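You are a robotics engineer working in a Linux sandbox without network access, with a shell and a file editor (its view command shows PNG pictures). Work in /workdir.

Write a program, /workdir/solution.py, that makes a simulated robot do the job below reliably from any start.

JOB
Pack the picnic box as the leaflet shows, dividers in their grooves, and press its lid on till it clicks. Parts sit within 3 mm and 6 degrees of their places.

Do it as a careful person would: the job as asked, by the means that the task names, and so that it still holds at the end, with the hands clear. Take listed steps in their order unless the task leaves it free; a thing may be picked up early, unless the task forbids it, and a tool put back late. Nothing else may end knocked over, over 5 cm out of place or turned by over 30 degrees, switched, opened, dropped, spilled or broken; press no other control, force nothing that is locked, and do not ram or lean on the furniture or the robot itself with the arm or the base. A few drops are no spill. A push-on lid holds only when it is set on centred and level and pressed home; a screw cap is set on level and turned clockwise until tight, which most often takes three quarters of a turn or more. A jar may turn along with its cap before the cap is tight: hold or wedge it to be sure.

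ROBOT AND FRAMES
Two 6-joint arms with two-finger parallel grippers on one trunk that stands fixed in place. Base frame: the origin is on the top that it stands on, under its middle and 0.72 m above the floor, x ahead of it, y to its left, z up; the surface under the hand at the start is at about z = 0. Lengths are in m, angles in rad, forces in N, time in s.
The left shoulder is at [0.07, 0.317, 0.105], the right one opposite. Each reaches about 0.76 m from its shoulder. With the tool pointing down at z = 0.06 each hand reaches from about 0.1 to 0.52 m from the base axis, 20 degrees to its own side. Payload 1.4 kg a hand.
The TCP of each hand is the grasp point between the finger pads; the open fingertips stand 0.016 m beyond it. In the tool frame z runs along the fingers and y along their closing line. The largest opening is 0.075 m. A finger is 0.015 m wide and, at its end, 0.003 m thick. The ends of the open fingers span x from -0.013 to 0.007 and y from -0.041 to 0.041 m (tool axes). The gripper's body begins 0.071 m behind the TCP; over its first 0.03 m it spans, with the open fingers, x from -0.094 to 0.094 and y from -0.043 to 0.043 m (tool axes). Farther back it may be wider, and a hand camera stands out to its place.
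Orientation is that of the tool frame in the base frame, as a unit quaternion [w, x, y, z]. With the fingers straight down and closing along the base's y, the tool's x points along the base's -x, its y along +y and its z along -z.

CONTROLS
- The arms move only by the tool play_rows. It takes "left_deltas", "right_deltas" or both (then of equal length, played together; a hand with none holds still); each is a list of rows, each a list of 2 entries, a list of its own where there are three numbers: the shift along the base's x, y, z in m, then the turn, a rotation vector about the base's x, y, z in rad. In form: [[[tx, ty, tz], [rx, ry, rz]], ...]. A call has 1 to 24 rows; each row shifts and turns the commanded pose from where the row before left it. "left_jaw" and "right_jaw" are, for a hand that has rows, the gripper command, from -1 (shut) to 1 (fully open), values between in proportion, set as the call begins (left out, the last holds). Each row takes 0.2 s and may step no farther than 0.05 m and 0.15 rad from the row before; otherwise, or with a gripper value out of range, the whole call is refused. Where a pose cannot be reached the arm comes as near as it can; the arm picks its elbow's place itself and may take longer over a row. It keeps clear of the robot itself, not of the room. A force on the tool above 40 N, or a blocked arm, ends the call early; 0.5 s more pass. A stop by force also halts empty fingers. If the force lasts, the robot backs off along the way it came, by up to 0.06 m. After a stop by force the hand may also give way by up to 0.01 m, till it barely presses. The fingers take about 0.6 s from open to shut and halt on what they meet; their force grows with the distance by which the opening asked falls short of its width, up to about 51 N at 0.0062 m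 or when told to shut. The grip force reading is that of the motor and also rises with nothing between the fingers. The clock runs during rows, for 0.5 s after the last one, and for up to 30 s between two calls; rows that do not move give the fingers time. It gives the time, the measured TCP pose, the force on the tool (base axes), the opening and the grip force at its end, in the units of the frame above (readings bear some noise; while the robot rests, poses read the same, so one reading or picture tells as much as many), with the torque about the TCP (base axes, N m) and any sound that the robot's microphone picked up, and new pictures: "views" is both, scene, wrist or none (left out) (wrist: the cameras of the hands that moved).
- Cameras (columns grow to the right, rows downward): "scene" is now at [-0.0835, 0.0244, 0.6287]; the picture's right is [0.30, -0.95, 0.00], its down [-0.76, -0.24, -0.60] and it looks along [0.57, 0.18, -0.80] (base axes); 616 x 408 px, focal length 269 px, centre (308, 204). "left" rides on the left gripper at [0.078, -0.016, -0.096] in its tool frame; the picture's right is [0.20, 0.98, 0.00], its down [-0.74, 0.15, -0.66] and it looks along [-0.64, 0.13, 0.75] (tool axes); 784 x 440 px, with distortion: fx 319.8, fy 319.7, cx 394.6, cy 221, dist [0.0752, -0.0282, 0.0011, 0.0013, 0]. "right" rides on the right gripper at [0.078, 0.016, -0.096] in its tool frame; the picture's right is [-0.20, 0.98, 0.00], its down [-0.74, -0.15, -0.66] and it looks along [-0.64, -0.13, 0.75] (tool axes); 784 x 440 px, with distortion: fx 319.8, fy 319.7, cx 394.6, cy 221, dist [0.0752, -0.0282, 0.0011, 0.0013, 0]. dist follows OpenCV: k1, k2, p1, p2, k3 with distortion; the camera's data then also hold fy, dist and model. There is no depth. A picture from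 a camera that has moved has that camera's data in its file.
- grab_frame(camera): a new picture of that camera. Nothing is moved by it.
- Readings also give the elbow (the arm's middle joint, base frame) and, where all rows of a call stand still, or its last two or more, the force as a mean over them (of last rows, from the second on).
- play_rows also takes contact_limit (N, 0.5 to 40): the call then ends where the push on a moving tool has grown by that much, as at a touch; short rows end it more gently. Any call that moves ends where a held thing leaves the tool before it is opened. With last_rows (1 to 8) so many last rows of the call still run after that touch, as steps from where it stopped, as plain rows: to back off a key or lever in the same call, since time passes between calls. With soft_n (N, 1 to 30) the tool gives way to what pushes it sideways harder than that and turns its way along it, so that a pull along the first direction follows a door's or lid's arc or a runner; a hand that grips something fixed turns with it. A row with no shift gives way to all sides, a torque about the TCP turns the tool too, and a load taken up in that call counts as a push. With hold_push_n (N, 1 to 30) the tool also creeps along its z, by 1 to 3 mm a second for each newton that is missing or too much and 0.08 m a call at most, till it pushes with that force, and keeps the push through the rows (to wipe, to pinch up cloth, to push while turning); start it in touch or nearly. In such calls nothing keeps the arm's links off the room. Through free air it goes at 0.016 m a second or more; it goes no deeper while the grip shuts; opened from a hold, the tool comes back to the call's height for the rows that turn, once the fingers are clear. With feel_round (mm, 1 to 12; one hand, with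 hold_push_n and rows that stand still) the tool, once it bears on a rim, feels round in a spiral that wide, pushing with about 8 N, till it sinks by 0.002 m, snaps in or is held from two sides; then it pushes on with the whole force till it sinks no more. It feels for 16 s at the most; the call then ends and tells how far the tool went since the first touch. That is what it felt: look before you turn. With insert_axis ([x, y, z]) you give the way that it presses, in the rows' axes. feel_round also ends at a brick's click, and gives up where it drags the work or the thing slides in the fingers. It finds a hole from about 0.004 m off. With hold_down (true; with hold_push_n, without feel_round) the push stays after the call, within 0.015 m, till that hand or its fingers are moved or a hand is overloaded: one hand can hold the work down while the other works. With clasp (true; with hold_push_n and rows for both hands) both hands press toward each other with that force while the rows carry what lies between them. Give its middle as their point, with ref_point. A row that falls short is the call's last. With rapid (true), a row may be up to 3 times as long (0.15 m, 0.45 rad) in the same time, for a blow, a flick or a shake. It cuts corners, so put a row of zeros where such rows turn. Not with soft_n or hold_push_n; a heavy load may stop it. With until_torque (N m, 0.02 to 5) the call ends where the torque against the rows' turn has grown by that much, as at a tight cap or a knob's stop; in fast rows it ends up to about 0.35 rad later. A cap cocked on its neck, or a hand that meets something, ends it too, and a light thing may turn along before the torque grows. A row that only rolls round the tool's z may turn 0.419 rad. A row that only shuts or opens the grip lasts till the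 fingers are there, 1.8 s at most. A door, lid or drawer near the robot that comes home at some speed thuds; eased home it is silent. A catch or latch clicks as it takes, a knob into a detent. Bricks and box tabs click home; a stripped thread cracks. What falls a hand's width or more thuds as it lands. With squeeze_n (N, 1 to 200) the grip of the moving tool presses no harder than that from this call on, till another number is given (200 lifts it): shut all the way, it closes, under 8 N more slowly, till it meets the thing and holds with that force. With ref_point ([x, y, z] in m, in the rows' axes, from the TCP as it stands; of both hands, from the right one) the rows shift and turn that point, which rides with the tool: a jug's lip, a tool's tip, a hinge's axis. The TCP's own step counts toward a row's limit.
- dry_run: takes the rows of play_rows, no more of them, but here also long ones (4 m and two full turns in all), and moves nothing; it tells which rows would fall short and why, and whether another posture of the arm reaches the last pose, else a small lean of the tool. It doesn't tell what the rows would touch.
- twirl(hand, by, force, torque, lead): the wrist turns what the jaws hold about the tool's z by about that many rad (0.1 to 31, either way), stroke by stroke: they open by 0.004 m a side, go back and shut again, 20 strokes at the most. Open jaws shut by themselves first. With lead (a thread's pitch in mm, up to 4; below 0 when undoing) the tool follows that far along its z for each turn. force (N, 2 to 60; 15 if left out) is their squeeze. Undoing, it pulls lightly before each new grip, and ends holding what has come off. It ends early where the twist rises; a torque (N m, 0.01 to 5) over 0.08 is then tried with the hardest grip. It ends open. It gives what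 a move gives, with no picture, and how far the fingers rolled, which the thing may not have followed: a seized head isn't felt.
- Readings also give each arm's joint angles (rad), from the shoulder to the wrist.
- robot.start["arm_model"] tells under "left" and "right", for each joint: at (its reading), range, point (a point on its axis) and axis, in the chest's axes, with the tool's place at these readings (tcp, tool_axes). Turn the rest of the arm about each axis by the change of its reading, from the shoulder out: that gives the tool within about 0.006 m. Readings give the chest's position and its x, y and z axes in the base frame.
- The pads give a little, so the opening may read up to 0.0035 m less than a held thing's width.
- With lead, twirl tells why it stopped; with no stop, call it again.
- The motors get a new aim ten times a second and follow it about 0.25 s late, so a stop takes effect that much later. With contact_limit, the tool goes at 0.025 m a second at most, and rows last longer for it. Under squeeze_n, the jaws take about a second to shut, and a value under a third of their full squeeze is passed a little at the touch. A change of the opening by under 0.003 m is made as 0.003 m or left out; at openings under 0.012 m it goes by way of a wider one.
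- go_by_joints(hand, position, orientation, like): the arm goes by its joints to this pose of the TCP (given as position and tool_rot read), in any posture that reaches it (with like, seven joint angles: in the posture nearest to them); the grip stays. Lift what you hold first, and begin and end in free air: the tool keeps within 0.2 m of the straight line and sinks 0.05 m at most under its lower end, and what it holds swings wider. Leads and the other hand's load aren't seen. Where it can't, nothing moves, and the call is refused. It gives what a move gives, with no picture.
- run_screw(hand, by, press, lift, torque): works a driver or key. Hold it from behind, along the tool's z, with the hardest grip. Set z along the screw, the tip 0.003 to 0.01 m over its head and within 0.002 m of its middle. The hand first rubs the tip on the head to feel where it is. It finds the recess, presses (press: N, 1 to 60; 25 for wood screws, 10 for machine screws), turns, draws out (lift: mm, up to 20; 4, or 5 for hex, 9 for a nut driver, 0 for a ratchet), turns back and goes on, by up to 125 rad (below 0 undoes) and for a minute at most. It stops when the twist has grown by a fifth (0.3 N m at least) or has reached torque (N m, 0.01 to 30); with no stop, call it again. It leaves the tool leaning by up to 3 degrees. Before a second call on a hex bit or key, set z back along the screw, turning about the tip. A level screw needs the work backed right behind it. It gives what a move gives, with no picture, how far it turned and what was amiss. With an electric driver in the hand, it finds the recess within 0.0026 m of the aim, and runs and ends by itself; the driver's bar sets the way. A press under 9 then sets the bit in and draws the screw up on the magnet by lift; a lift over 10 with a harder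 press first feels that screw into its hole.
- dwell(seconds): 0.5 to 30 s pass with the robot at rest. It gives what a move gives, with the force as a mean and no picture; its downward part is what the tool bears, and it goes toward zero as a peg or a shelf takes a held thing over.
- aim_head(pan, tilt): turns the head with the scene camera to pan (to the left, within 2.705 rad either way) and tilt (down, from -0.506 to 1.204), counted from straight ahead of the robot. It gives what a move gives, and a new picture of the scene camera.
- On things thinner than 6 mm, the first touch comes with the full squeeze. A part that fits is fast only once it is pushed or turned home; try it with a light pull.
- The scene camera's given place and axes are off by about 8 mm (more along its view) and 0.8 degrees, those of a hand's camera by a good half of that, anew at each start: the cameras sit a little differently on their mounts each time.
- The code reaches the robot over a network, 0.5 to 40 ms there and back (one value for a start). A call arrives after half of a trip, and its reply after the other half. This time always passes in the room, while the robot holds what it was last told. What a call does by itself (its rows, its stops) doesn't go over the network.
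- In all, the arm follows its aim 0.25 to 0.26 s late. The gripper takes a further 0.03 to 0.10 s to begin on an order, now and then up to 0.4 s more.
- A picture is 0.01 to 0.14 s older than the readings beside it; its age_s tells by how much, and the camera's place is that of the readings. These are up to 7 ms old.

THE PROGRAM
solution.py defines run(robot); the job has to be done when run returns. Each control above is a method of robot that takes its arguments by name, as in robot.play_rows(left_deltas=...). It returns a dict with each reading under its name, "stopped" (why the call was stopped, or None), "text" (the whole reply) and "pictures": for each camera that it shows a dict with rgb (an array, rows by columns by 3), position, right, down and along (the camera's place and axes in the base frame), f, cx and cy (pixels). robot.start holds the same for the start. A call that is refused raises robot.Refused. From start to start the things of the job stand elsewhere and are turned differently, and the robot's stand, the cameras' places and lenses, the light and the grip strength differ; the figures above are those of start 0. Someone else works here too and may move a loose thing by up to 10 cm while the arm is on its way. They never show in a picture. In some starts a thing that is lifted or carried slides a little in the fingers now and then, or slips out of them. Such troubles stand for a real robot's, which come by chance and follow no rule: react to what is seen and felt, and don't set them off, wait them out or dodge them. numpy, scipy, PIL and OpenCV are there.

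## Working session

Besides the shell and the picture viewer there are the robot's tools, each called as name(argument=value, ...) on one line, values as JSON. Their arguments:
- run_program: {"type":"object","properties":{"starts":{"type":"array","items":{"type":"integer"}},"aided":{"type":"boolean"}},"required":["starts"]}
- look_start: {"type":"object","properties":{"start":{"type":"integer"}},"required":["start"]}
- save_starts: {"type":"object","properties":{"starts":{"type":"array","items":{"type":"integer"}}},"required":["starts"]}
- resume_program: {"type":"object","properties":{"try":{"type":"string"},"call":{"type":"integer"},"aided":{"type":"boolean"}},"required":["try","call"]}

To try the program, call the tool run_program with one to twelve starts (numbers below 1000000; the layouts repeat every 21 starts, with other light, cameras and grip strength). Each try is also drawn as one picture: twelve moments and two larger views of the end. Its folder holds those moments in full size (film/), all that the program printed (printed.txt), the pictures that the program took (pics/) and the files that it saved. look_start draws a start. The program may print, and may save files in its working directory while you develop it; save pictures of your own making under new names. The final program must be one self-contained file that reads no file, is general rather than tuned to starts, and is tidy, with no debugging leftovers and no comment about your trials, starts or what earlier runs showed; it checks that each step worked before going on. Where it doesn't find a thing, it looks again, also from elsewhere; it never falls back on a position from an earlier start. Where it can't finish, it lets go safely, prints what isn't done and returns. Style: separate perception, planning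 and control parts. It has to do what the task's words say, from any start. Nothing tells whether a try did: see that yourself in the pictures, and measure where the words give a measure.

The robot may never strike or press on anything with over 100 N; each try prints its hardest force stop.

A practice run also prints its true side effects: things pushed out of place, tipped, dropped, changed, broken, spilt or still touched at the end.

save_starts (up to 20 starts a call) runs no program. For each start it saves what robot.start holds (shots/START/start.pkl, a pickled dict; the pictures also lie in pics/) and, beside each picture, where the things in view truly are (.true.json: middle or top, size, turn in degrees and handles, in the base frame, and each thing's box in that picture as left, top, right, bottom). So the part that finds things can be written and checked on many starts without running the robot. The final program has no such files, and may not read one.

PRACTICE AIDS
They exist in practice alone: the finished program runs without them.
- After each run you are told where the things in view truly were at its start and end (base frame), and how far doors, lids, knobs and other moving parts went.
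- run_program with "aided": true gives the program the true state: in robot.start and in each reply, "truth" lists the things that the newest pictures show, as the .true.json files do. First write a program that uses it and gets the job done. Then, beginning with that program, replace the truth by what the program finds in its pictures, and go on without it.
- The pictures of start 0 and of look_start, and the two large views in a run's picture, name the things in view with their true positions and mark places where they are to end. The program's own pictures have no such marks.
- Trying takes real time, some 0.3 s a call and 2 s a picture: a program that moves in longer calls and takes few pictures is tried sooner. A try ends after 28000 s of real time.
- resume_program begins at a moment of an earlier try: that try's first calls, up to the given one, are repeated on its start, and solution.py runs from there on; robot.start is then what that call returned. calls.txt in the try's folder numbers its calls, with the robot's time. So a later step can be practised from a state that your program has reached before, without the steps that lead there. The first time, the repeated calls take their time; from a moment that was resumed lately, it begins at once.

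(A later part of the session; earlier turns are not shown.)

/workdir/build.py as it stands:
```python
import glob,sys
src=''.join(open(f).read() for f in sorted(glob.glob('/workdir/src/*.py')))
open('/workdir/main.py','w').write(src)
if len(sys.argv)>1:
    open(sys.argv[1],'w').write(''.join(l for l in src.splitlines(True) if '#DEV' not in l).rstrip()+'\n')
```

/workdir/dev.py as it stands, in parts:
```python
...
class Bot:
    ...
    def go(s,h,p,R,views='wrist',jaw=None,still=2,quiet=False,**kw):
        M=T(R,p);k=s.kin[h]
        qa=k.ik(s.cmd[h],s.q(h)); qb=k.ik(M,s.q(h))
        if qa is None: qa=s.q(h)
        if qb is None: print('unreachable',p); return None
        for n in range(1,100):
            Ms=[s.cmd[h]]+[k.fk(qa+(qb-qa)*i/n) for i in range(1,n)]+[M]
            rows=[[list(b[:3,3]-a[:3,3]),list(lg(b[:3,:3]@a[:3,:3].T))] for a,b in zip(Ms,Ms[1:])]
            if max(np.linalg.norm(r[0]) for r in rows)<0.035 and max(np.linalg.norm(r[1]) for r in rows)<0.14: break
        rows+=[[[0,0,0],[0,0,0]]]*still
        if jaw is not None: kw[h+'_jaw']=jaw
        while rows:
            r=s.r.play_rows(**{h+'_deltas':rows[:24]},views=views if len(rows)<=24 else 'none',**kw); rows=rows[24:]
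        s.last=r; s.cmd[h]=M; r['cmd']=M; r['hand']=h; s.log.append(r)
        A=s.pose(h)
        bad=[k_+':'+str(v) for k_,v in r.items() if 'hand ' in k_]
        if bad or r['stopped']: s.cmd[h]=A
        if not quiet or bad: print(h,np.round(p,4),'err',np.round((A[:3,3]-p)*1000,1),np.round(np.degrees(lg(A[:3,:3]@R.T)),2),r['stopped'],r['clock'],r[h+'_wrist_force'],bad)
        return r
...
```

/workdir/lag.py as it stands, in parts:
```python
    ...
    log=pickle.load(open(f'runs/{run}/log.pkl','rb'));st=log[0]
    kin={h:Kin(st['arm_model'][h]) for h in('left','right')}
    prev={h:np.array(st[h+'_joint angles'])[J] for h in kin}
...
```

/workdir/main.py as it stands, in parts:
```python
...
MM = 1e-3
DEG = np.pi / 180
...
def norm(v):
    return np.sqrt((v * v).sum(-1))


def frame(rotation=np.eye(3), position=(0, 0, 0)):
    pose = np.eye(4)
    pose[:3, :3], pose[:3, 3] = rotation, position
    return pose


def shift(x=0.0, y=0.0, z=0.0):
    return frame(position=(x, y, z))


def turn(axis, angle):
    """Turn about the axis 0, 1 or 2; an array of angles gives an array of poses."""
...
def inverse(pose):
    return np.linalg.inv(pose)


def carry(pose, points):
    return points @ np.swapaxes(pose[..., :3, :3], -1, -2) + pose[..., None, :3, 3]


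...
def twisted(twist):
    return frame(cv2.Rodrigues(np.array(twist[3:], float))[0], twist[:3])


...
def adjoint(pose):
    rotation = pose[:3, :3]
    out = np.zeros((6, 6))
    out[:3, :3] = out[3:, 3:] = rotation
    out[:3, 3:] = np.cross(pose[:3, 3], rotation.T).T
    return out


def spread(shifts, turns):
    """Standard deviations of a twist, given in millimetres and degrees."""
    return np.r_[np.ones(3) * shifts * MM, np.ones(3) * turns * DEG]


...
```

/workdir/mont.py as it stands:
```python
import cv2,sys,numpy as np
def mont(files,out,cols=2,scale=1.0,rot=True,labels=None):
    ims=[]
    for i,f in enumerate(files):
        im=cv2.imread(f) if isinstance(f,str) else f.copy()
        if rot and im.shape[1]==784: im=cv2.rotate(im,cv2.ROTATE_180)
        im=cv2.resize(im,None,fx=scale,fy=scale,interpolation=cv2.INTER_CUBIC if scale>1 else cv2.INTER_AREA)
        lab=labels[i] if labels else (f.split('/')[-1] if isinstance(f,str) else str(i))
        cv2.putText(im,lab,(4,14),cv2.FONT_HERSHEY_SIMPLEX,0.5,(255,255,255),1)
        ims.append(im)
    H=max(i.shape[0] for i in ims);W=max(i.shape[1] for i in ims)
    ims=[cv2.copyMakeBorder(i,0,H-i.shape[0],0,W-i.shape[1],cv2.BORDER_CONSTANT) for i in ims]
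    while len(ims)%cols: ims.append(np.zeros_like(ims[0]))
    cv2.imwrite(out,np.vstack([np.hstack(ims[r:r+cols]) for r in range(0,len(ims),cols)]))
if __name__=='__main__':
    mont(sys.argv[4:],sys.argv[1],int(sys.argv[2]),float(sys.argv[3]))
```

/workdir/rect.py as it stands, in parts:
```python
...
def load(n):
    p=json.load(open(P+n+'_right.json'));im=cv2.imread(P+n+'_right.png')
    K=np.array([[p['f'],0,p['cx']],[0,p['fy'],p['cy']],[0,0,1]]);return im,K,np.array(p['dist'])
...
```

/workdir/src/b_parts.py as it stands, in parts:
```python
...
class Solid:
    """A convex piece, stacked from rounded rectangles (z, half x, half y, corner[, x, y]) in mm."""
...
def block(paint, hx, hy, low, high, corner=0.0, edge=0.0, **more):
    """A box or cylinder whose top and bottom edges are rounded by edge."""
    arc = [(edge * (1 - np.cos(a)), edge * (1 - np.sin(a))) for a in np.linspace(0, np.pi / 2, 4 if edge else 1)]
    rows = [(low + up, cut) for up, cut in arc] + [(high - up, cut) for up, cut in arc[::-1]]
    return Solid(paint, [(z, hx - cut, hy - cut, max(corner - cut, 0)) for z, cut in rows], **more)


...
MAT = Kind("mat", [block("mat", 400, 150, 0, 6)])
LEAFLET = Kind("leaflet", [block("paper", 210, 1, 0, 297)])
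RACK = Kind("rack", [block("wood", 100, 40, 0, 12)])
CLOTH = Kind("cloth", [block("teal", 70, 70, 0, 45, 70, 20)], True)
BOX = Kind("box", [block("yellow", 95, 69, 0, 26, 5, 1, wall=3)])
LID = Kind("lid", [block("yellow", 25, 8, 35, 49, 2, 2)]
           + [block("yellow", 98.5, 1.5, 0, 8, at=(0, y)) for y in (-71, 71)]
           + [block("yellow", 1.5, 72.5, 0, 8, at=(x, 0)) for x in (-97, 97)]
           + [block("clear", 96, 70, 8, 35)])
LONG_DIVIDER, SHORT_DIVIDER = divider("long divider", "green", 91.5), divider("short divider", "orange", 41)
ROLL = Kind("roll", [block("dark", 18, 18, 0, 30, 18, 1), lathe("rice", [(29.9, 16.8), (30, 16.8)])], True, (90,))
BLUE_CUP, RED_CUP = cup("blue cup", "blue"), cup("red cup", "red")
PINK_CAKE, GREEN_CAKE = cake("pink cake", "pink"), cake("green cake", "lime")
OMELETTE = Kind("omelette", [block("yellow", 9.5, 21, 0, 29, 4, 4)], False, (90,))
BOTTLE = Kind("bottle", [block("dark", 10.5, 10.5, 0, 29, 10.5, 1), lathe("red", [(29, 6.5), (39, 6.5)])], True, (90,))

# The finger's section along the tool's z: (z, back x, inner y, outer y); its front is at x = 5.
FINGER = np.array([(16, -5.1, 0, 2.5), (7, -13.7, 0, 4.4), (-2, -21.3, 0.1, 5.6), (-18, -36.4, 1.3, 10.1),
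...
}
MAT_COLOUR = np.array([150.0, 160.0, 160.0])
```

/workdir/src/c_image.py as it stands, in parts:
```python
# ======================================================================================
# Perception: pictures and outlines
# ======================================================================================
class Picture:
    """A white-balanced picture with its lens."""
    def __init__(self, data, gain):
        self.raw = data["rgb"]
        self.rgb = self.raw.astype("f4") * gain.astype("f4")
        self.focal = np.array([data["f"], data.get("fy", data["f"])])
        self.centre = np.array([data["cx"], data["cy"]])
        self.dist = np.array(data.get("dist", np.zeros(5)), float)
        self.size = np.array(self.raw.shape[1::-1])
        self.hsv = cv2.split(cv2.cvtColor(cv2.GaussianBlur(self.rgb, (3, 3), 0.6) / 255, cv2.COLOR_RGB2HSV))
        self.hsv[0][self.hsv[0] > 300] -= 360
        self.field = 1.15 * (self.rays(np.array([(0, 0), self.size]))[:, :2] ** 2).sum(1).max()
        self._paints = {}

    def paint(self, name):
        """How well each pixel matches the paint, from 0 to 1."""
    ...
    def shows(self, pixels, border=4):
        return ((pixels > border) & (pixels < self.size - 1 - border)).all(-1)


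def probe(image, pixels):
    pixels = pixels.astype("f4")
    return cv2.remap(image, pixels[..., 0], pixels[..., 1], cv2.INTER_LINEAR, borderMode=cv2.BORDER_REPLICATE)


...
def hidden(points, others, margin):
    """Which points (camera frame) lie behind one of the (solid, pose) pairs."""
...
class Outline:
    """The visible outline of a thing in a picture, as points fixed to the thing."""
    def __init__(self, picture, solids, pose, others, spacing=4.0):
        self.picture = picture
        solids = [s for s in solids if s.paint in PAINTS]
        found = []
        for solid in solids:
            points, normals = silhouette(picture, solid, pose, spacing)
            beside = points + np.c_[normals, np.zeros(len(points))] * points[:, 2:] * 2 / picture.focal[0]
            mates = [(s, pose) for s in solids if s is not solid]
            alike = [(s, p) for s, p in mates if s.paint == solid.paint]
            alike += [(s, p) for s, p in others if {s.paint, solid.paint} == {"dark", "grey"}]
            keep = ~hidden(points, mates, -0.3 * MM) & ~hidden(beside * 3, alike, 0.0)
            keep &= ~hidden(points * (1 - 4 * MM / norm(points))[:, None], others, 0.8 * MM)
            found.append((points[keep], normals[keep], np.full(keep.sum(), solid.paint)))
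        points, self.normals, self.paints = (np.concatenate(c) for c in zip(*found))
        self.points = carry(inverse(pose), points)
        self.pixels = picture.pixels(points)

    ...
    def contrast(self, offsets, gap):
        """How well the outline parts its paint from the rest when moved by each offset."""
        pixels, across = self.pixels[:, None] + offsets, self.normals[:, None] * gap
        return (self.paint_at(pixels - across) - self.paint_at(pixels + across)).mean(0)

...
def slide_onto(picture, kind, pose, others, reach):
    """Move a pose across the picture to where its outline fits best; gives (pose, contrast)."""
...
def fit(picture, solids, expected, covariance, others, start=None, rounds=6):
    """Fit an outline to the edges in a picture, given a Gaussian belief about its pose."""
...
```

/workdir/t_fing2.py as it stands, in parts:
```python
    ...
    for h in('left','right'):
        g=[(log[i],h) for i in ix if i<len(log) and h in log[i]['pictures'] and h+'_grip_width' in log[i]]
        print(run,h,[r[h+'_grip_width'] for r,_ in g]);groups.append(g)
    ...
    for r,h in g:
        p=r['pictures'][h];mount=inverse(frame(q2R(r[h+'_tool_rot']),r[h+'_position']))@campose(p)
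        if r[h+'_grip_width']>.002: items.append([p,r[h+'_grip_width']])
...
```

View /workdir/v/a.png

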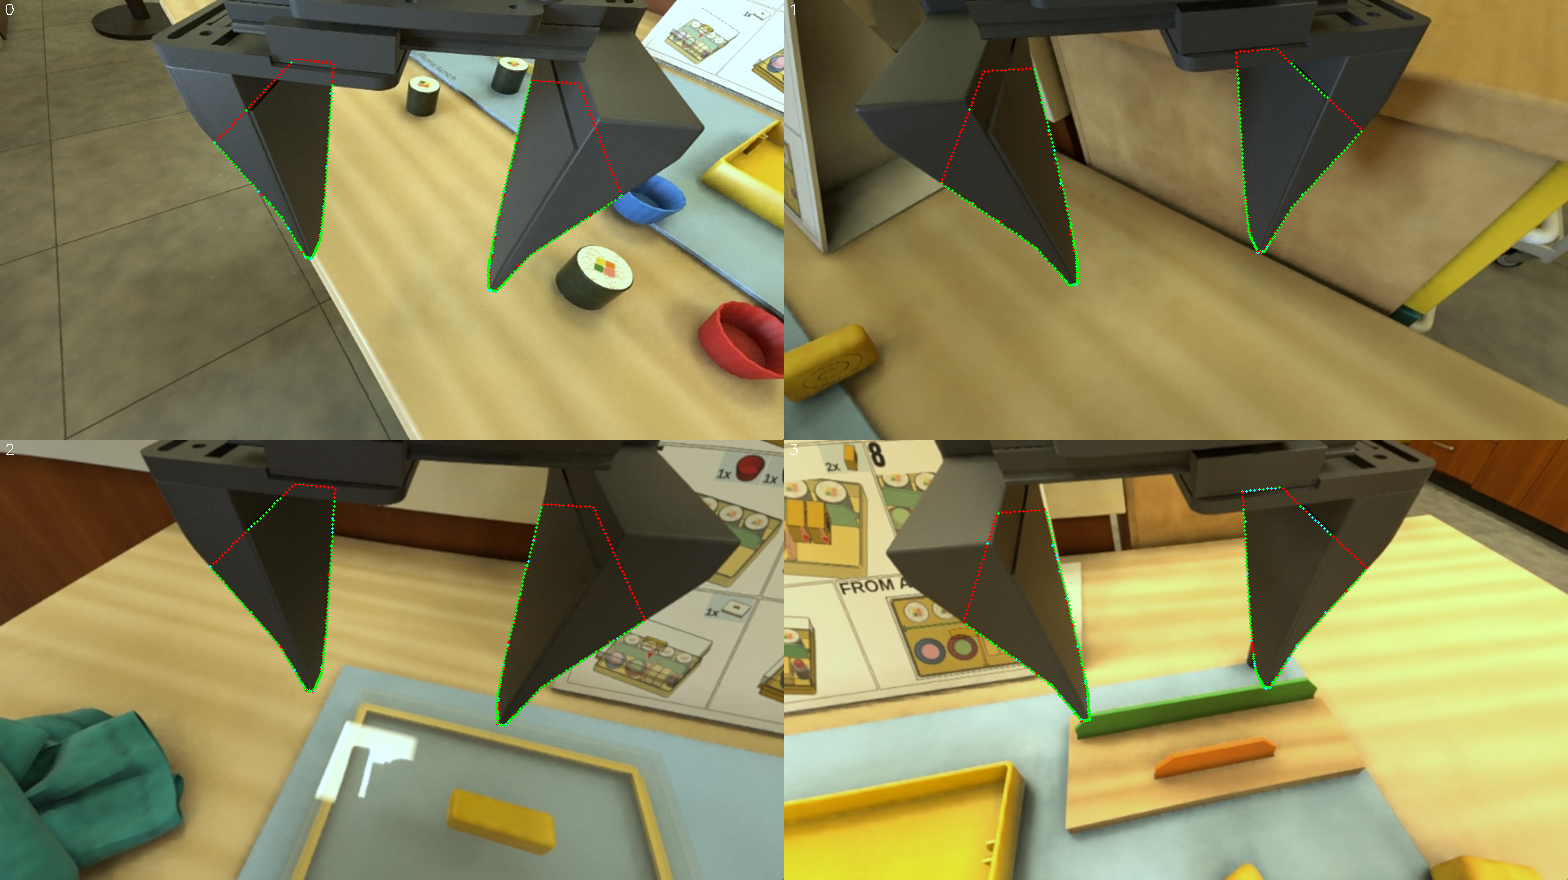

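```bash
cd /workdir && python3 - <<'E'
import re
s=open('src/b_parts.py').read()
a=s.index("# The finger's section");b=s.index("MAT_COLOUR")
s=s[:a]+'''# A finger's section along the tool's z, in mm: (z, back x, front x, inner y, outer y).
FINGER = np.array([(-55, -92, 10, 3.2, 30), (-47, -64, 7, 3.3, 23), (-32.4, -48, 5.7, 2.1, 16.9),
                   (-11.5, -29, 5.7, 0.7, 8), (2, -16.5, 5.7, -0.1, 5.5), (15.8, -3.2, 5.7, -0.1, 2.8)])
PALM = block("plain", 54, 68, -95, -53, at=(-41, 0))
OPEN = 75 * MM


def finger_solids(width):
    solids = []
    for side in (-1, 1):
        rows = [(z, (front - back) / 2, (outer - inner) / 2, 0, (front + back) / 2,
                 side * (outer + inner + width / MM) / 2) for z, back, front, inner, outer in FINGER]
        solids += [Solid("grey" if low[0] > -40 else "plain", (low, high)) for low, high in zip(rows, rows[1:])]
    return solids + [PALM]


# Hue in degrees, saturation (below 0 for cool hues) and value, as (none, full, full, none) bounds.
PAINTS = {
    "mat": (None, (-0.6, -0.45, 0.2, 0.33), (0.15, 0.25, 0.85, 1.0)),
    "paper": (None, (-0.3, -0.2, 0.25, 0.38), (0.4, 0.55, 2, 3)),
    "rice": (None, (-0.3, -0.2, 0.36, 0.5), (0.35, 0.5, 2, 3)),
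    "grey": (None, (-0.6, -0.4, 0.5, 1.0), (-1, 0, 0.33, 0.48)),
    "dark": (None, None, (-1, 0, 0.2, 0.32)),
    "yellow": ((31, 37, 58, 66), (0.5, 0.68, 2, 3), (0.2, 0.32, 2, 3)),
    "orange": ((12, 18, 29, 34), (0.62, 0.76, 2, 3), (0.15, 0.28, 2, 3)),
    "red": ((-20, -10, 12, 19), (0.5, 0.64, 2, 3), (0.1, 0.2, 2, 3)),
    "pink": ((-30, -15, 14, 23), (0.15, 0.25, 0.56, 0.68), (0.3, 0.45, 2, 3)),
    "lime": ((55, 63, 90, 105), (0.25, 0.38, 0.8, 0.95), (0.18, 0.3, 2, 3)),
    "green": ((58, 68, 125, 140), (0.35, 0.52, 2, 3), (0.06, 0.12, 0.65, 0.85)),
    "teal": ((140, 150, 180, 190), (-3, -2, -0.45, -0.3), (0.08, 0.15, 0.7, 0.9)),
    "blue": ((180, 195, 235, 250), (-3, -2, -0.28, -0.15), (0.05, 0.1, 0.55, 0.7)),
}
'''+s[b:]
s=s.replace("MAT_COLOUR = np.array([150.0, 160.0, 160.0])\n","""MAT_COLOUR = np.array([150.0, 160.0, 160.0])
HANDS = ("left", "right")
DOWN = frame(np.diag([-1.0, 1.0, -1.0]))


class Linkage:
    \"\"\"The kinematics of one arm; all methods also take stacks of poses or joint angles.\"\"\"

    AXES = (2, 1, 1, 1, 0, 2)
    LOW = np.array([-2.5, -1.535, 0.45, -1.535, -1.535, -2.059])
    HIGH = np.array([2.5, 2.059, 3.054, 1.535, 1.535, 2.059])
    SHOULDER, UPPER, FORE, BEND, WRIST = (0.02, 0, 0.105), 0.264, 0.2522, 0.24, 0.074
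    TOOL = DOWN @ shift(0.0446, 0, 0.166)

    def __init__(self, model):
        self.base = np.r_[model["point"][0][:2], 0.0]

    def links(self, joints):
        angles = np.moveaxis(joints - (0, 0, self.BEND, np.pi - self.BEND, 0, 0), -1, 0)
        offsets = (self.base, self.SHOULDER, (0, 0, self.UPPER), (0, 0, self.FORE), (0, 0, -self.WRIST), (0, 0, 0))
        moves = [shift(*offset) @ turn(axis, angle) for offset, axis, angle in zip(offsets, self.AXES, angles)]
        return list(itertools.accumulate(moves, np.matmul))

    def tool(self, joints):
        return self.links(joints)[-1] @ self.TOOL

    def joints(self, pose):
        wrist = pose @ inverse(self.TOOL)
        x, y, z = np.moveaxis(wrist[..., :3, 3] - self.base, -1, 0)
        swing = np.arctan2(y, x)
        rest = turn(2, -swing) @ wrist
        pitch = np.arctan2(rest[..., 0, 2], rest[..., 2, 2])
        out = np.hypot(x, y) + self.WRIST * np.sin(pitch) - self.SHOULDER[0]
        up = z + self.WRIST * np.cos(pitch) - self.SHOULDER[2]
        cosine = (out ** 2 + up ** 2 - self.UPPER ** 2 - self.FORE ** 2) / (2 * self.UPPER * self.FORE)
        bend = np.arccos(np.clip(cosine, -1, 1))
        lean = np.arctan2(out, up) - np.arctan2(self.FORE * np.sin(bend), self.UPPER + self.FORE * np.cos(bend))
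        elbow = bend + self.BEND
        return np.stack([swing, lean, elbow, np.pi + pitch - lean - elbow, -np.arcsin(rest[..., 1, 2].clip(-1, 1)),
                         np.arctan2(rest[..., 1, 0], rest[..., 1, 1])], -1)

    def slack(self, pose):
        \"\"\"The least distance of a joint from its limit at this pose; below 0 when out of reach.\"\"\"
        joints = self.joints(pose)
        return np.minimum(joints - self.LOW, self.HIGH - joints).min(-1)
""")
open('src/b_parts.py','w').write(s)
s=open('src/c_image.py').read()
s=s.replace("""        self.hsv = cv2.split(cv2.cvtColor(cv2.GaussianBlur(self.rgb, (3, 3), 0.6) / 255, cv2.COLOR_RGB2HSV))
        self.hsv[0][self.hsv[0] > 300] -= 360
""","""        smooth = cv2.GaussianBlur(self.rgb, (3, 3), 0.6) / 255
        hue, saturation, value = cv2.split(cv2.cvtColor(smooth, cv2.COLOR_RGB2HSV))
        hue[hue > 300] -= 360
        saturation[hue > 140] *= -1
        self.hsv = hue, saturation, value
""")
s=s.replace("""        solids = [s for s in solids if s.paint in PAINTS]
        found = []
        for solid in solids:
""","""        found = []
        for solid in (s for s in solids if s.paint in PAINTS):
""")
s=s.replace("if s is not solid]","if s is not solid and s.paint != \"clear\"]")
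s=s.replace("if s.paint == solid.paint]","if s.paint in (solid.paint, \"plain\")]")
s=s.replace("""if {s.paint, solid.paint} == {"dark", "grey"}]""","""if solid.paint == "dark" and s.paint in ("grey", "plain")]""")
open('src/c_image.py','w').write(s)
E
cat > src/d_scene.py <<'E'
# ======================================================================================
# Perception: one joint belief about the arms, the cameras and the things
# ======================================================================================

class Belief:
    """A Gaussian over all the small errors; each user owns a slot of it."""

    def __init__(self):
        self.mean, self.cov = np.zeros(0), np.zeros((0, 0))

    def claim(self, sigma):
        slot = slice(len(self.mean), len(self.mean) + len(sigma))
        self.mean, self.cov = np.pad(self.mean, (0, len(sigma))), np.pad(self.cov, (0, len(sigma)))
        self.reset(slot, np.diag(sigma ** 2))
        return slot

    def reset(self, slot, covariance):
        self.fade(slot, np.zeros(len(covariance)), covariance)

    def fade(self, slot, keep, covariance):
        self.mean[slot] *= keep
        self.cov[slot] *= keep[:, None]
        self.cov[:, slot] *= keep
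        self.cov[slot, slot] += covariance

    def update(self, slopes, information, pull):
        """Take in evidence about slopes @ errors."""
        cross = self.cov @ slopes.T
        gain = cross @ np.linalg.inv(np.eye(len(pull)) + information @ slopes @ cross)
        self.mean += gain @ pull
        self.cov -= gain @ information @ cross.T
        self.cov = (self.cov + self.cov.T) / 2


class Node:
    """Something with an uncertain pose on its parent; without a parent it is on the table."""

    def __init__(self, belief, parent=None, base=None, sigma=np.zeros(6)):
        self.belief, self.parent, self.base = belief, parent, base
        self.slot = belief.claim(sigma)

    @property
    def local(self):
        return self.base @ twisted(self.belief.mean[self.slot])

    @property
    def pose(self):
        return self.parent.pose @ self.local if self.parent else self.local

    def slopes(self):
        """The twist of this node, about the base frame's origin, per error."""
        slopes = self.parent.slopes() if self.parent else np.zeros((6, len(self.belief.mean)))
        slopes[:, self.slot] += adjoint(self.pose)
        return slopes


class Thing(Node):
    """A part or an obstacle. It is known once found, and sure once seen from close by."""

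    def __init__(self, belief, kind):
        super().__init__(belief)
        self.kind, self.solids = kind, kind.solids
        self.sure, self.seen, self.missed = False, -1, -1

    @property
    def known(self):
        return self.base is not None

    @property
    def middle(self):
        return (self.pose @ shift(*self.kind.middle))[:3, 3]

    def put(self, pose, sigma, parent=None):
        """Start afresh at a pose, with deviations about the middle in the parent's axes."""
        self.parent, self.base = parent, inverse(parent.pose) @ pose if parent else pose
        self.belief.reset(self.slot, doubt(self.kind, self.base, sigma))

    def loosen(self, sigma):
        self.belief.fade(self.slot, np.ones(6), doubt(self.kind, self.base, sigma))

    def forget(self):
        self.parent, self.base, self.sure = None, None, False


def doubt(kind, pose, sigma):
    change = adjoint(frame(pose[:3, :3].T, kind.middle))
    return change @ np.diag(sigma ** 2) @ change.T


class Hand:
    """Where a tool truly is: its reading, bent by joint offsets, sag, play and the arm's footing."""

    PLAY = np.full(6, 0.12 * DEG)
    MASSES = np.array([1.2, 1.0, 0.4, 1.2])

    def __init__(self, belief, name, start):
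        self.belief, self.name, self.parent = belief, name, None
        self.linkage = Linkage(start["arm_model"][name])
        self.footing = belief.claim(spread(7, 0.8))
        self.offsets = belief.claim(np.full(6, 1.5 * DEG))
        self.softness = belief.claim(np.array([0, 3, 4, 10, 10, 10]) * 1e-3)
        self.play = belief.claim(self.PLAY)
        self.joints = self.width = None
        self.read(start)
        mount = inverse(self.reading) @ camera_pose(start["pictures"][name])
        self.camera = Node(belief, self, mount, spread(3.3, 0.4))

    def read(self, reply):
        w, *xyz = reply[self.name + "_tool_rot"]
        self.reading = frame(Rotation.from_quat([*xyz, w]).as_matrix(), reply[self.name + "_position"])
        self.force = np.array(reply[self.name + "_wrist_force"])
        joints, width = self.linkage.joints(self.reading), reply[self.name + "_grip_width"]
        if self.joints is not None:
            keep = np.exp(-(abs(joints - self.joints) - 0.001).clip(0) / 0.08)
            self.belief.fade(self.play, keep, np.diag(self.PLAY ** 2 * (1 - keep ** 2)))
        if self.width is None or abs(width - self.width) > 0.25 * MM:
            self.width, self.solids = width, finger_solids(width)
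        self.joints = joints
        self.axes, self.loads = self._mechanics(joints)
        self._cache = None, None

    def _mechanics(self, joints):
        """The joints' unit twists and the torque that gravity puts on each."""
        links = np.array(self.linkage.links(joints))
        points, axes = links[:, :3, 3], links[np.arange(6), :3, Linkage.AXES]
        gripper = (links[5] @ shift(z=-0.07))[:3, 3]
        weights = np.array([points[1:3].mean(0), points[2:4].mean(0), points[3], gripper])
        borne = np.arange(6)[:, None] <= np.array([1, 2, 3, 5])
        torques = (np.cross(weights - points[:, None], (0, 0, -9.8)) * axes[:, None]).sum(-1)
        return np.c_[np.cross(points, axes), axes], (torques * borne) @ self.MASSES

    def truth(self, reading):
        mean, joints = self.belief.mean, self.linkage.joints(reading)
        bent = joints + mean[self.offsets] + mean[self.play] + mean[self.softness] * self._mechanics(joints)[1]
        base = shift(*self.linkage.base)
        footing = base @ twisted(mean[self.footing]) @ inverse(base)
        return footing @ self.linkage.tool(bent) @ inverse(self.linkage.tool(joints)) @ reading

    def reading_for(self, pose):
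        """The reading at which the tool is truly at this pose."""
        reading = pose @ inverse(self.pose) @ self.reading
        for _ in range(3):
            reading = reading @ inverse(self.truth(reading)) @ pose
        return reading

    @property
    def pose(self):
        key = self.belief.mean.tobytes()
        if self._cache[0] != key:
            self._cache = key, self.truth(self.reading)
        return self._cache[1]

    def slopes(self):
        slopes = np.zeros((6, len(self.belief.mean)))
        slopes[:, self.footing] = adjoint(shift(*self.linkage.base))
        slopes[:, self.offsets] = slopes[:, self.play] = self.axes.T
        slopes[:, self.softness] = self.axes.T * self.loads
        return slopes


def camera_pose(data):
    axes = np.array([data["right"], data["down"], data["along"]], float).T
    return frame(Rotation.from_matrix(axes).as_matrix(), data["position"])


def heading(pose):
    return np.arctan2(pose[1, 0], pose[0, 0])


class Scene:
    """Finds and follows everything on the table in the pictures it is given."""

    def __init__(self, start):
        self.belief = belief = Belief()
        self.hands = {name: Hand(belief, name, start) for name in HANDS}
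        self.cameras = {name: hand.camera for name, hand in self.hands.items()}
        self.cameras["scene"] = Node(belief, sigma=spread(np.array([8, 8, 14]), 0.9))
        self.gains = dict.fromkeys(self.cameras, np.array([0.95, 1.0, 1.12]))
        self.mat, self.box, self.leaflet, self.rack, self.cloth, self.lid = (
            Thing(belief, kind) for kind in (MAT, BOX, LEAFLET, RACK, CLOTH, LID))
        self.parts = [Thing(belief, kind) for kind, *_ in PLAN]
        self.things = [self.mat, self.box, *self.parts, self.lid, self.leaflet, self.rack, self.cloth]
        self.count = 0

    def read(self, reply):
        for hand in self.hands.values():
            hand.read(reply)

    def observe(self, name, data):
        """Update the belief with one picture."""
        self.count += 1
        self.picture, self.camera = Picture(data, self.gains[name]), self.cameras[name]
        self.close = name != "scene"
        self.fits = []  #DEV
        if not self.close:
            self.camera.base = camera_pose(data)
            if not self.mat.known:
                self._find_mat()
        if not self.mat.known:
            return
        if self._balance(name):
            self.picture = Picture(data, self.gains[name])
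        self._calibrate()
        for thing in (self.mat, self.box, *self.parts, self.lid):
            if thing.known and (thing.sure or not self.close or thing in (self.mat, self.box)):
                self._follow(thing)
        for thing in (self.box, *self.parts, self.lid):
            if not thing.known or thing.missed == self.count or (self.close and not thing.sure):
                self._search(thing)
        self._place_obstacles()

    # ---- what a picture should show ---------------------------------------------------

    def _others(self, thing):
        """Everything else that can hide a thing, as (solid, pose in the camera's frame)."""
        view = inverse(self.camera.pose)
        nodes = [t for t in self.things if t.known and t not in (thing, self.mat)]
        nodes += [hand for hand in self.hands.values() if hand is not thing]
        poses = [view @ node.pose for node in nodes]
        return [(solid, pose) for node, pose in zip(nodes, poses) for solid in node.solids if solid.paint != "clear"]

    def _relation(self, node):
        """A node's pose in the camera's frame, its twist per error, and that twist's covariance."""
        slopes = adjoint(inverse(node.pose)) @ (node.slopes() - self.camera.slopes())
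        return inverse(self.camera.pose) @ node.pose, slopes, slopes @ self.belief.cov @ slopes.T

    def _on_level(self, pixels, height):
        """Where the sight lines through pixels meet a level plane."""
        eye = self.camera.pose
        rays = self.picture.rays(np.asarray(pixels, float)) @ eye[:3, :3].T
        return eye[:3, 3] + rays * ((height - eye[2, 3]) / rays[:, 2:].clip(max=-1e-3))

    def _blobs(self, paint, height, least=3):
        """Patches of one paint, each as a sample of its points on a level plane and its area there."""
        mask = (self.picture.paint(paint) > 0.5).astype("u1")
        count, labels, stats, _ = cv2.connectedComponentsWithStats(mask)
        for label in range(1, count):
            x, y, width, rows, size = stats[label]
            if size >= least:
                pixels = np.argwhere(labels[y:y + rows, x:x + width] == label)[::size // 1500 + 1, ::-1] + (x, y)
                points = self._on_level(pixels, height)
                depth = carry(inverse(self.camera.pose), points)[:, 2].mean()
                yield points, size * (depth / self.picture.focal[0]) ** 2

    def _balance(self, name):
        """Set the camera's white balance from the bare mat; tells whether it changed."""
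        grid = np.stack(np.meshgrid(np.arange(-0.38, 0.39, 0.01), np.arange(-0.13, 0.14, 0.01), [0.006]), -1)
        points = carry(inverse(self.camera.pose) @ self.mat.pose, grid.reshape(-1, 3))
        points = points[self.picture.shows(self.picture.pixels(points))]
        points = points[~hidden(points, self._others(self.mat), 8 * MM)]
        pixels = self.picture.pixels(points)[None]
        bare = probe(self.picture.paint("mat"), pixels)[0] > 0.2 if len(points) else np.zeros(0, bool)
        if bare.sum() < 120:
            return False
        gain = MAT_COLOUR / np.median(probe(self.picture.raw, pixels)[0][bare], axis=0)
        changed = abs(gain / self.gains[name] - 1).max() > 0.05
        self.gains[name] = (gain + self.gains[name]) / 2 if self.close and not changed else gain
        return changed

    # ---- following known things -------------------------------------------------------

    def _accept(self, match, slopes, pose, middle, radius):
        """Fuse a match, allowing for small faults of the shape and the lens."""
        blur = 0.12 * MM + 0.15 * norm((pose @ shift(*middle))[:3, 3]) / self.picture.focal[0]
        change = adjoint(shift(*middle))
        floor = change @ np.diag(np.repeat([blur, blur / radius], 3) ** 2) @ change.T
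        soften = np.linalg.inv(np.eye(6) + match.information @ floor)
        self.belief.update(slopes, soften @ match.information, soften @ match.pull)

    def _calibrate(self):
        """Learn from the fingers how a hand's camera sits on its mount."""
        hand = self.camera.parent
        if hand is None or hand.width < 20 * MM or np.trace(self.belief.cov[self.camera.slot, self.camera.slot]) < 1e-6:
            return
        pose, slopes, covariance = self._relation(hand)
        match = fit(self.picture, hand.solids, pose, covariance, self._others(hand), rounds=7)
        self.fits.append(("fingers", match))  #DEV
        if match and match.count > 120 and match.support > 0.8:
            self._accept(match, slopes, pose, np.zeros(3), 0.05)

    def _follow(self, thing):
        kind = thing.kind
        pose, slopes, covariance = self._relation(thing)
        if (thing.sure and not self.close) or (self.close and norm(pose[:3, 3]) > 0.3 + 2 * kind.radius):
            return
        others = self._others(thing)
        outline = Outline(self.picture, kind.solids, pose, others)
        if len(outline) < 16:
            return
        moves = outline.slopes(pose)
        reach = 3 * np.sqrt(((moves @ covariance) * moves).sum(1)).max()
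        start = None
        if reach > 6 and kind is not MAT:
            start = slide_onto(self.picture, kind, pose, others, min(reach, 70))[0]
        match = fit(self.picture, kind.solids, pose, covariance, others, start)
        self.fits.append((kind.name, match))  #DEV
        if match and match.support > (0.35 if kind is MAT else 0.55):
            self._accept(match, slopes, pose, kind.middle, kind.radius)
            thing.seen, thing.sure = self.count, thing.sure or self.close
        elif match and match.count > 30 and match.support < 0.3:
            thing.missed = self.count

    # ---- finding things ---------------------------------------------------------------

    def _find_mat(self):
        """The mat is the large cool patch on the table; its far side is the one away from the robot."""
        best = None
        for points, area in self._blobs("mat", 0.006, 1500):
            centre, size, angle = cv2.minAreaRect(points[:, :2].astype("f4"))
            angle = (angle + 90 * (size[0] < size[1])) * DEG
            angle += np.pi * (np.dot((-np.sin(angle), np.cos(angle)), centre) < 0)
            misfit = abs(np.sort(size)[::-1] / (2 * MAT.half) - 1).sum()
            if norm(np.array(centre)) < 0.9 and misfit < 0.7 and (best is None or misfit < best[0]):
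                best = misfit, shift(*centre) @ turn(2, angle)
        if best:
            self.mat.put(best[1], spread(np.array([30, 30, 0.1]), np.array([0.01, 0.01, 4])))

    def on_mat(self, point):
        """How far a point lies inside the mat's edge, seen from above."""
        return (MAT.half - abs(carry(inverse(self.mat.pose), np.atleast_2d(point))[:, :2])).min(1)

    def _rest(self, kind, lean, yaw, point):
        """The pose, and the doubt about it, of a thing at rest with its middle over a point."""
        inside = self.on_mat(point)[0]
        astride = abs(inside) < kind.radius + 10 * MM and kind.radius < 0.035
        attitude = turn(2, yaw) @ turn(1, lean * DEG) @ shift(*-kind.middle)
        level = RACK_FLOOR if kind in DIVIDERS else MAT.height * np.clip(0.5 + inside / 0.03, 0, 1)
        pose = shift(point[0], point[1], level - carry(attitude, kind.points)[:, 2].min()) @ attitude
        tilt = 12 if astride or lean else 4 if kind.radius < 0.035 else 1.0
        return pose, spread(np.array([10, 10, 3 if astride else 1]), np.array([tilt, tilt, 12]))

    def _candidates(self, thing):
        """Points over which a patch of the thing's paint lies that nothing else accounts for."""
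        kind = thing.kind
        mark = max((s for s in kind.solids if s.paint in PAINTS), key=lambda s: s.high[2])
        size = np.sort(mark.high - mark.low)
        view, others = inverse(self.camera.pose), []
        for other in self.things:
            if other is self.leaflet and other.known:
                others += [(solid, view @ other.pose) for solid in other.solids]
            elif other.known and other is not thing and max(other.seen, other.missed) == other.seen:
                others += [(s, view @ other.pose) for s in other.solids if s.paint == mark.paint]
        for points, area in self._blobs(mark.paint, mark.centre[2] + 4 * MM, 40 if self.close else 3):
            point = points.mean(0)
            u, v, _ = carry(inverse(self.mat.pose), point[None])[0]
            plausible = 0.08 < area / (size[1] * size[2]) < 3 and abs(u) < 0.6 and -0.4 < v < 0.3
            if thing.known and thing.missed < thing.seen:
                plausible &= norm(point[:2] - thing.middle[:2]) < 0.02 + kind.radius
            if plausible and hidden(carry(view, points), others, 3 * MM).mean() < 0.5:
                yield point

    def _search(self, thing):
        """Try a thing in each of its ways of resting at each patch of its paint."""
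        kind, view, others = thing.kind, inverse(self.camera.pose), self._others(thing)
        trials = []
        for point in self._candidates(thing):
            size = kind.radius * self.picture.focal[0] / norm(carry(view, point[None])[0])
            if self.close and norm(carry(view, point[None])[0]) > 0.3 + kind.radius:
                continue
            for lean in (0, *kind.topples):
                turns = 1 if kind.is_round and lean % 180 == 0 else 6 if kind.radius < 0.035 else 18
                for k in range(turns * (2 if kind is BOTTLE and lean else 1)):
                    pose, sigma = self._rest(kind, lean, k * np.pi / turns, point)
                    slid, score = slide_onto(self.picture, kind, view @ pose, others, max(3.0, min(size / 2, 30)))
                    trials.append((score - 0.05 * (lean > 0), pose, sigma, slid))
        best = None
        for score, pose, sigma, slid in sorted(trials, key=lambda t: -t[0])[:4]:
            slopes = adjoint(inverse(pose)) @ self.camera.slopes()
            covariance = doubt(kind, pose, sigma) + slopes @ self.belief.cov @ slopes.T
            match = fit(self.picture, kind.solids, view @ pose, covariance, others, slid) if score > 0.15 else None
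            if match and match.support > 0.6 and match.count > 20:
                merit = match.support + match.dbg[0].contrast(np.zeros((1, 2)), 1.5)[0] + 0.05 * (pose[2, 2] > 0.9)
                if best is None or merit > best[0]:
                    best = merit, pose, sigma, match
        if best and best[0] > 1.05:
            _, pose, sigma, match = best
            self.fits.append((kind.name + " found %.2f" % best[0], match))  #DEV
            thing.put(pose, sigma)
            self._accept(match, self._relation(thing)[1], view @ pose, kind.middle, kind.radius)
            thing.seen, thing.sure = self.count, self.close

    def _place_obstacles(self):
        pass


E
python3 - <<'E'
s=open('/workdir/src/b_parts.py').read()
s=s.replace("# A finger's section","""DIVIDERS = (LONG_DIVIDER, SHORT_DIVIDER)
RACK_FLOOR = 9 * MM

# The leaflet, in its order: (part, place along and across the box in mm, turn in degrees).
PLAN = [(LONG_DIVIDER, 0, 19, 0), (SHORT_DIVIDER, 16, -24.5, 90),
        (ROLL, -63, 43.5, 0), (ROLL, -21, 43.5, 0), (ROLL, 21, 43.5, 0), (ROLL, 63, 43.5, 0),
        (BLUE_CUP, -64, -25, 0), (RED_CUP, -13, -25, 0), (PINK_CAKE, -64, -25, 0), (GREEN_CAKE, -13, -25, 0),
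        (OMELETTE, 32.5, -25, 0), (OMELETTE, 54, -25, 0), (BOTTLE, 80, -25, 0)]

# A finger's section""")
open('/workdir/src/b_parts.py','w').write(s)
E
cat > viz.py <<'E'
import cv2,numpy as np
def draw(sc,scale=1):
    pic=sc.picture;im=cv2.cvtColor(pic.rgb.clip(0,255).astype('u1'),cv2.COLOR_RGB2BGR)
    if scale!=1: im=cv2.resize(im,None,fx=scale,fy=scale,interpolation=cv2.INTER_CUBIC)
    for n,m in sc.fits:
        if m is None: continue
        o,e,s,miss,sw=m.dbg
        for u,k,d in zip(o.pixels,s,miss):
            cv2.circle(im,tuple(np.round((u+.5)*scale-.5).astype(int)),1 if im.shape[1]==784 or scale>2 else 0,(0,255,0) if k>.1 and abs(d)<.5 else (255,255,0) if k>.1 and abs(d)<1 else (0,0,255),-1)
    if sc.close: im=cv2.rotate(im,cv2.ROTATE_180)
    for i,(n,m) in enumerate(sc.fits):
        if m is not None: cv2.putText(im,f'{n} {m.support:.2f} {m.count} {m.dbg[4]:.2f}',(4,30+13*i),0,.4,(255,0,255),1)
    return im
E
cat > t_scene.py <<'E'
from main import *
import pickle,glob,time,json,sys
from mont import mont
from viz import draw
np.set_printoptions(linewidth=200,suppress=True,precision=1)
ims=[];lab=[]
NAME={'roll':'seaweed rice roll','blue cup':'fluted cup','red cup':'fluted cup','pink cake':'rice cake','green cake':'rice cake','omelette':'omelette slice','bottle':'sauce bottle','lid':'snap lid'}
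for d in (['shots/'+a for a in sys.argv[1:]] or sorted(glob.glob('shots/*'),key=lambda s:int(s[6:]))):
    st=pickle.load(open(d+'/start.pkl','rb'));sc=Scene(st);t=time.time();sc.observe('scene',st['pictures']['scene']);t=time.time()-t
    tr=[th for th in json.load(open(d+'/pics/000_scene.true.json'))['things'] if 'size' in th];o='';errs=[]
    straight=st['left_position'][0]>.3
    tr+=[dict(name='box',centre=[.36,-.102,.019] if straight else [.394,.239,.019],yaw=-90 if straight else -135),dict(name='mat',centre=[.35,-.03,.003] if straight else [.438,.297,.003],yaw=-90 if straight else -135)]
    for th in [sc.mat,sc.box,*sc.parts,sc.lid]:
        c=[x for x in tr if x['name']==NAME.get(th.kind.name,th.kind.name)]
        if not th.known: o+=f' -{th.kind.name}';continue
        if not c: o+=f' ?{th.kind.name}';continue
        x=min(c,key=lambda x:norm(np.array(x['centre'])-th.middle));e=norm(np.array(x['centre'])-th.middle)*1e3;errs.append(e)
        dy=(heading(th.pose)/DEG-x['yaw']+90)%180-90 if th.kind.radius>.035 else 0
        if e>25 or abs(dy)>6: o+=f' !{th.kind.name}({e:.0f},{dy:.0f})'
        else: tr.remove(x)
    print(d[6:],f'{t:.1f}s err {np.median(errs or [0]):.0f}',o,'| left:',[x['name'][-5:] for x in tr if 'box' in x]);ims.append(draw(sc,1.5));lab.append(d)
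mont(ims[:4],'v/a.png',2,1,labels=lab)
E
python3 build.py && python3 t_scene.py 0 1 2 5
```

```text
0 5.2s err 18  !roll(141,0) !roll(141,0) -lid | left: [' roll', ' roll', 'p lid']
1 5.1s err 18  !roll(25,0) -pink cake -lid | left: [' roll', 'p lid', 'plate']
2 4.9s err 24  !roll(53,0) !roll(53,0) !roll(53,0) !red cup(25,0) !green cake(26,0) !bottle(25,0) -lid | left: [' roll', 'ottle', ' roll', ' roll', 'd cup', ' cake', 'p lid']
5 5.3s err 9  -long divider !omelette(694,0) -lid | left: ['vider', 'slice', 'p lid', 'c box', 'board']
```

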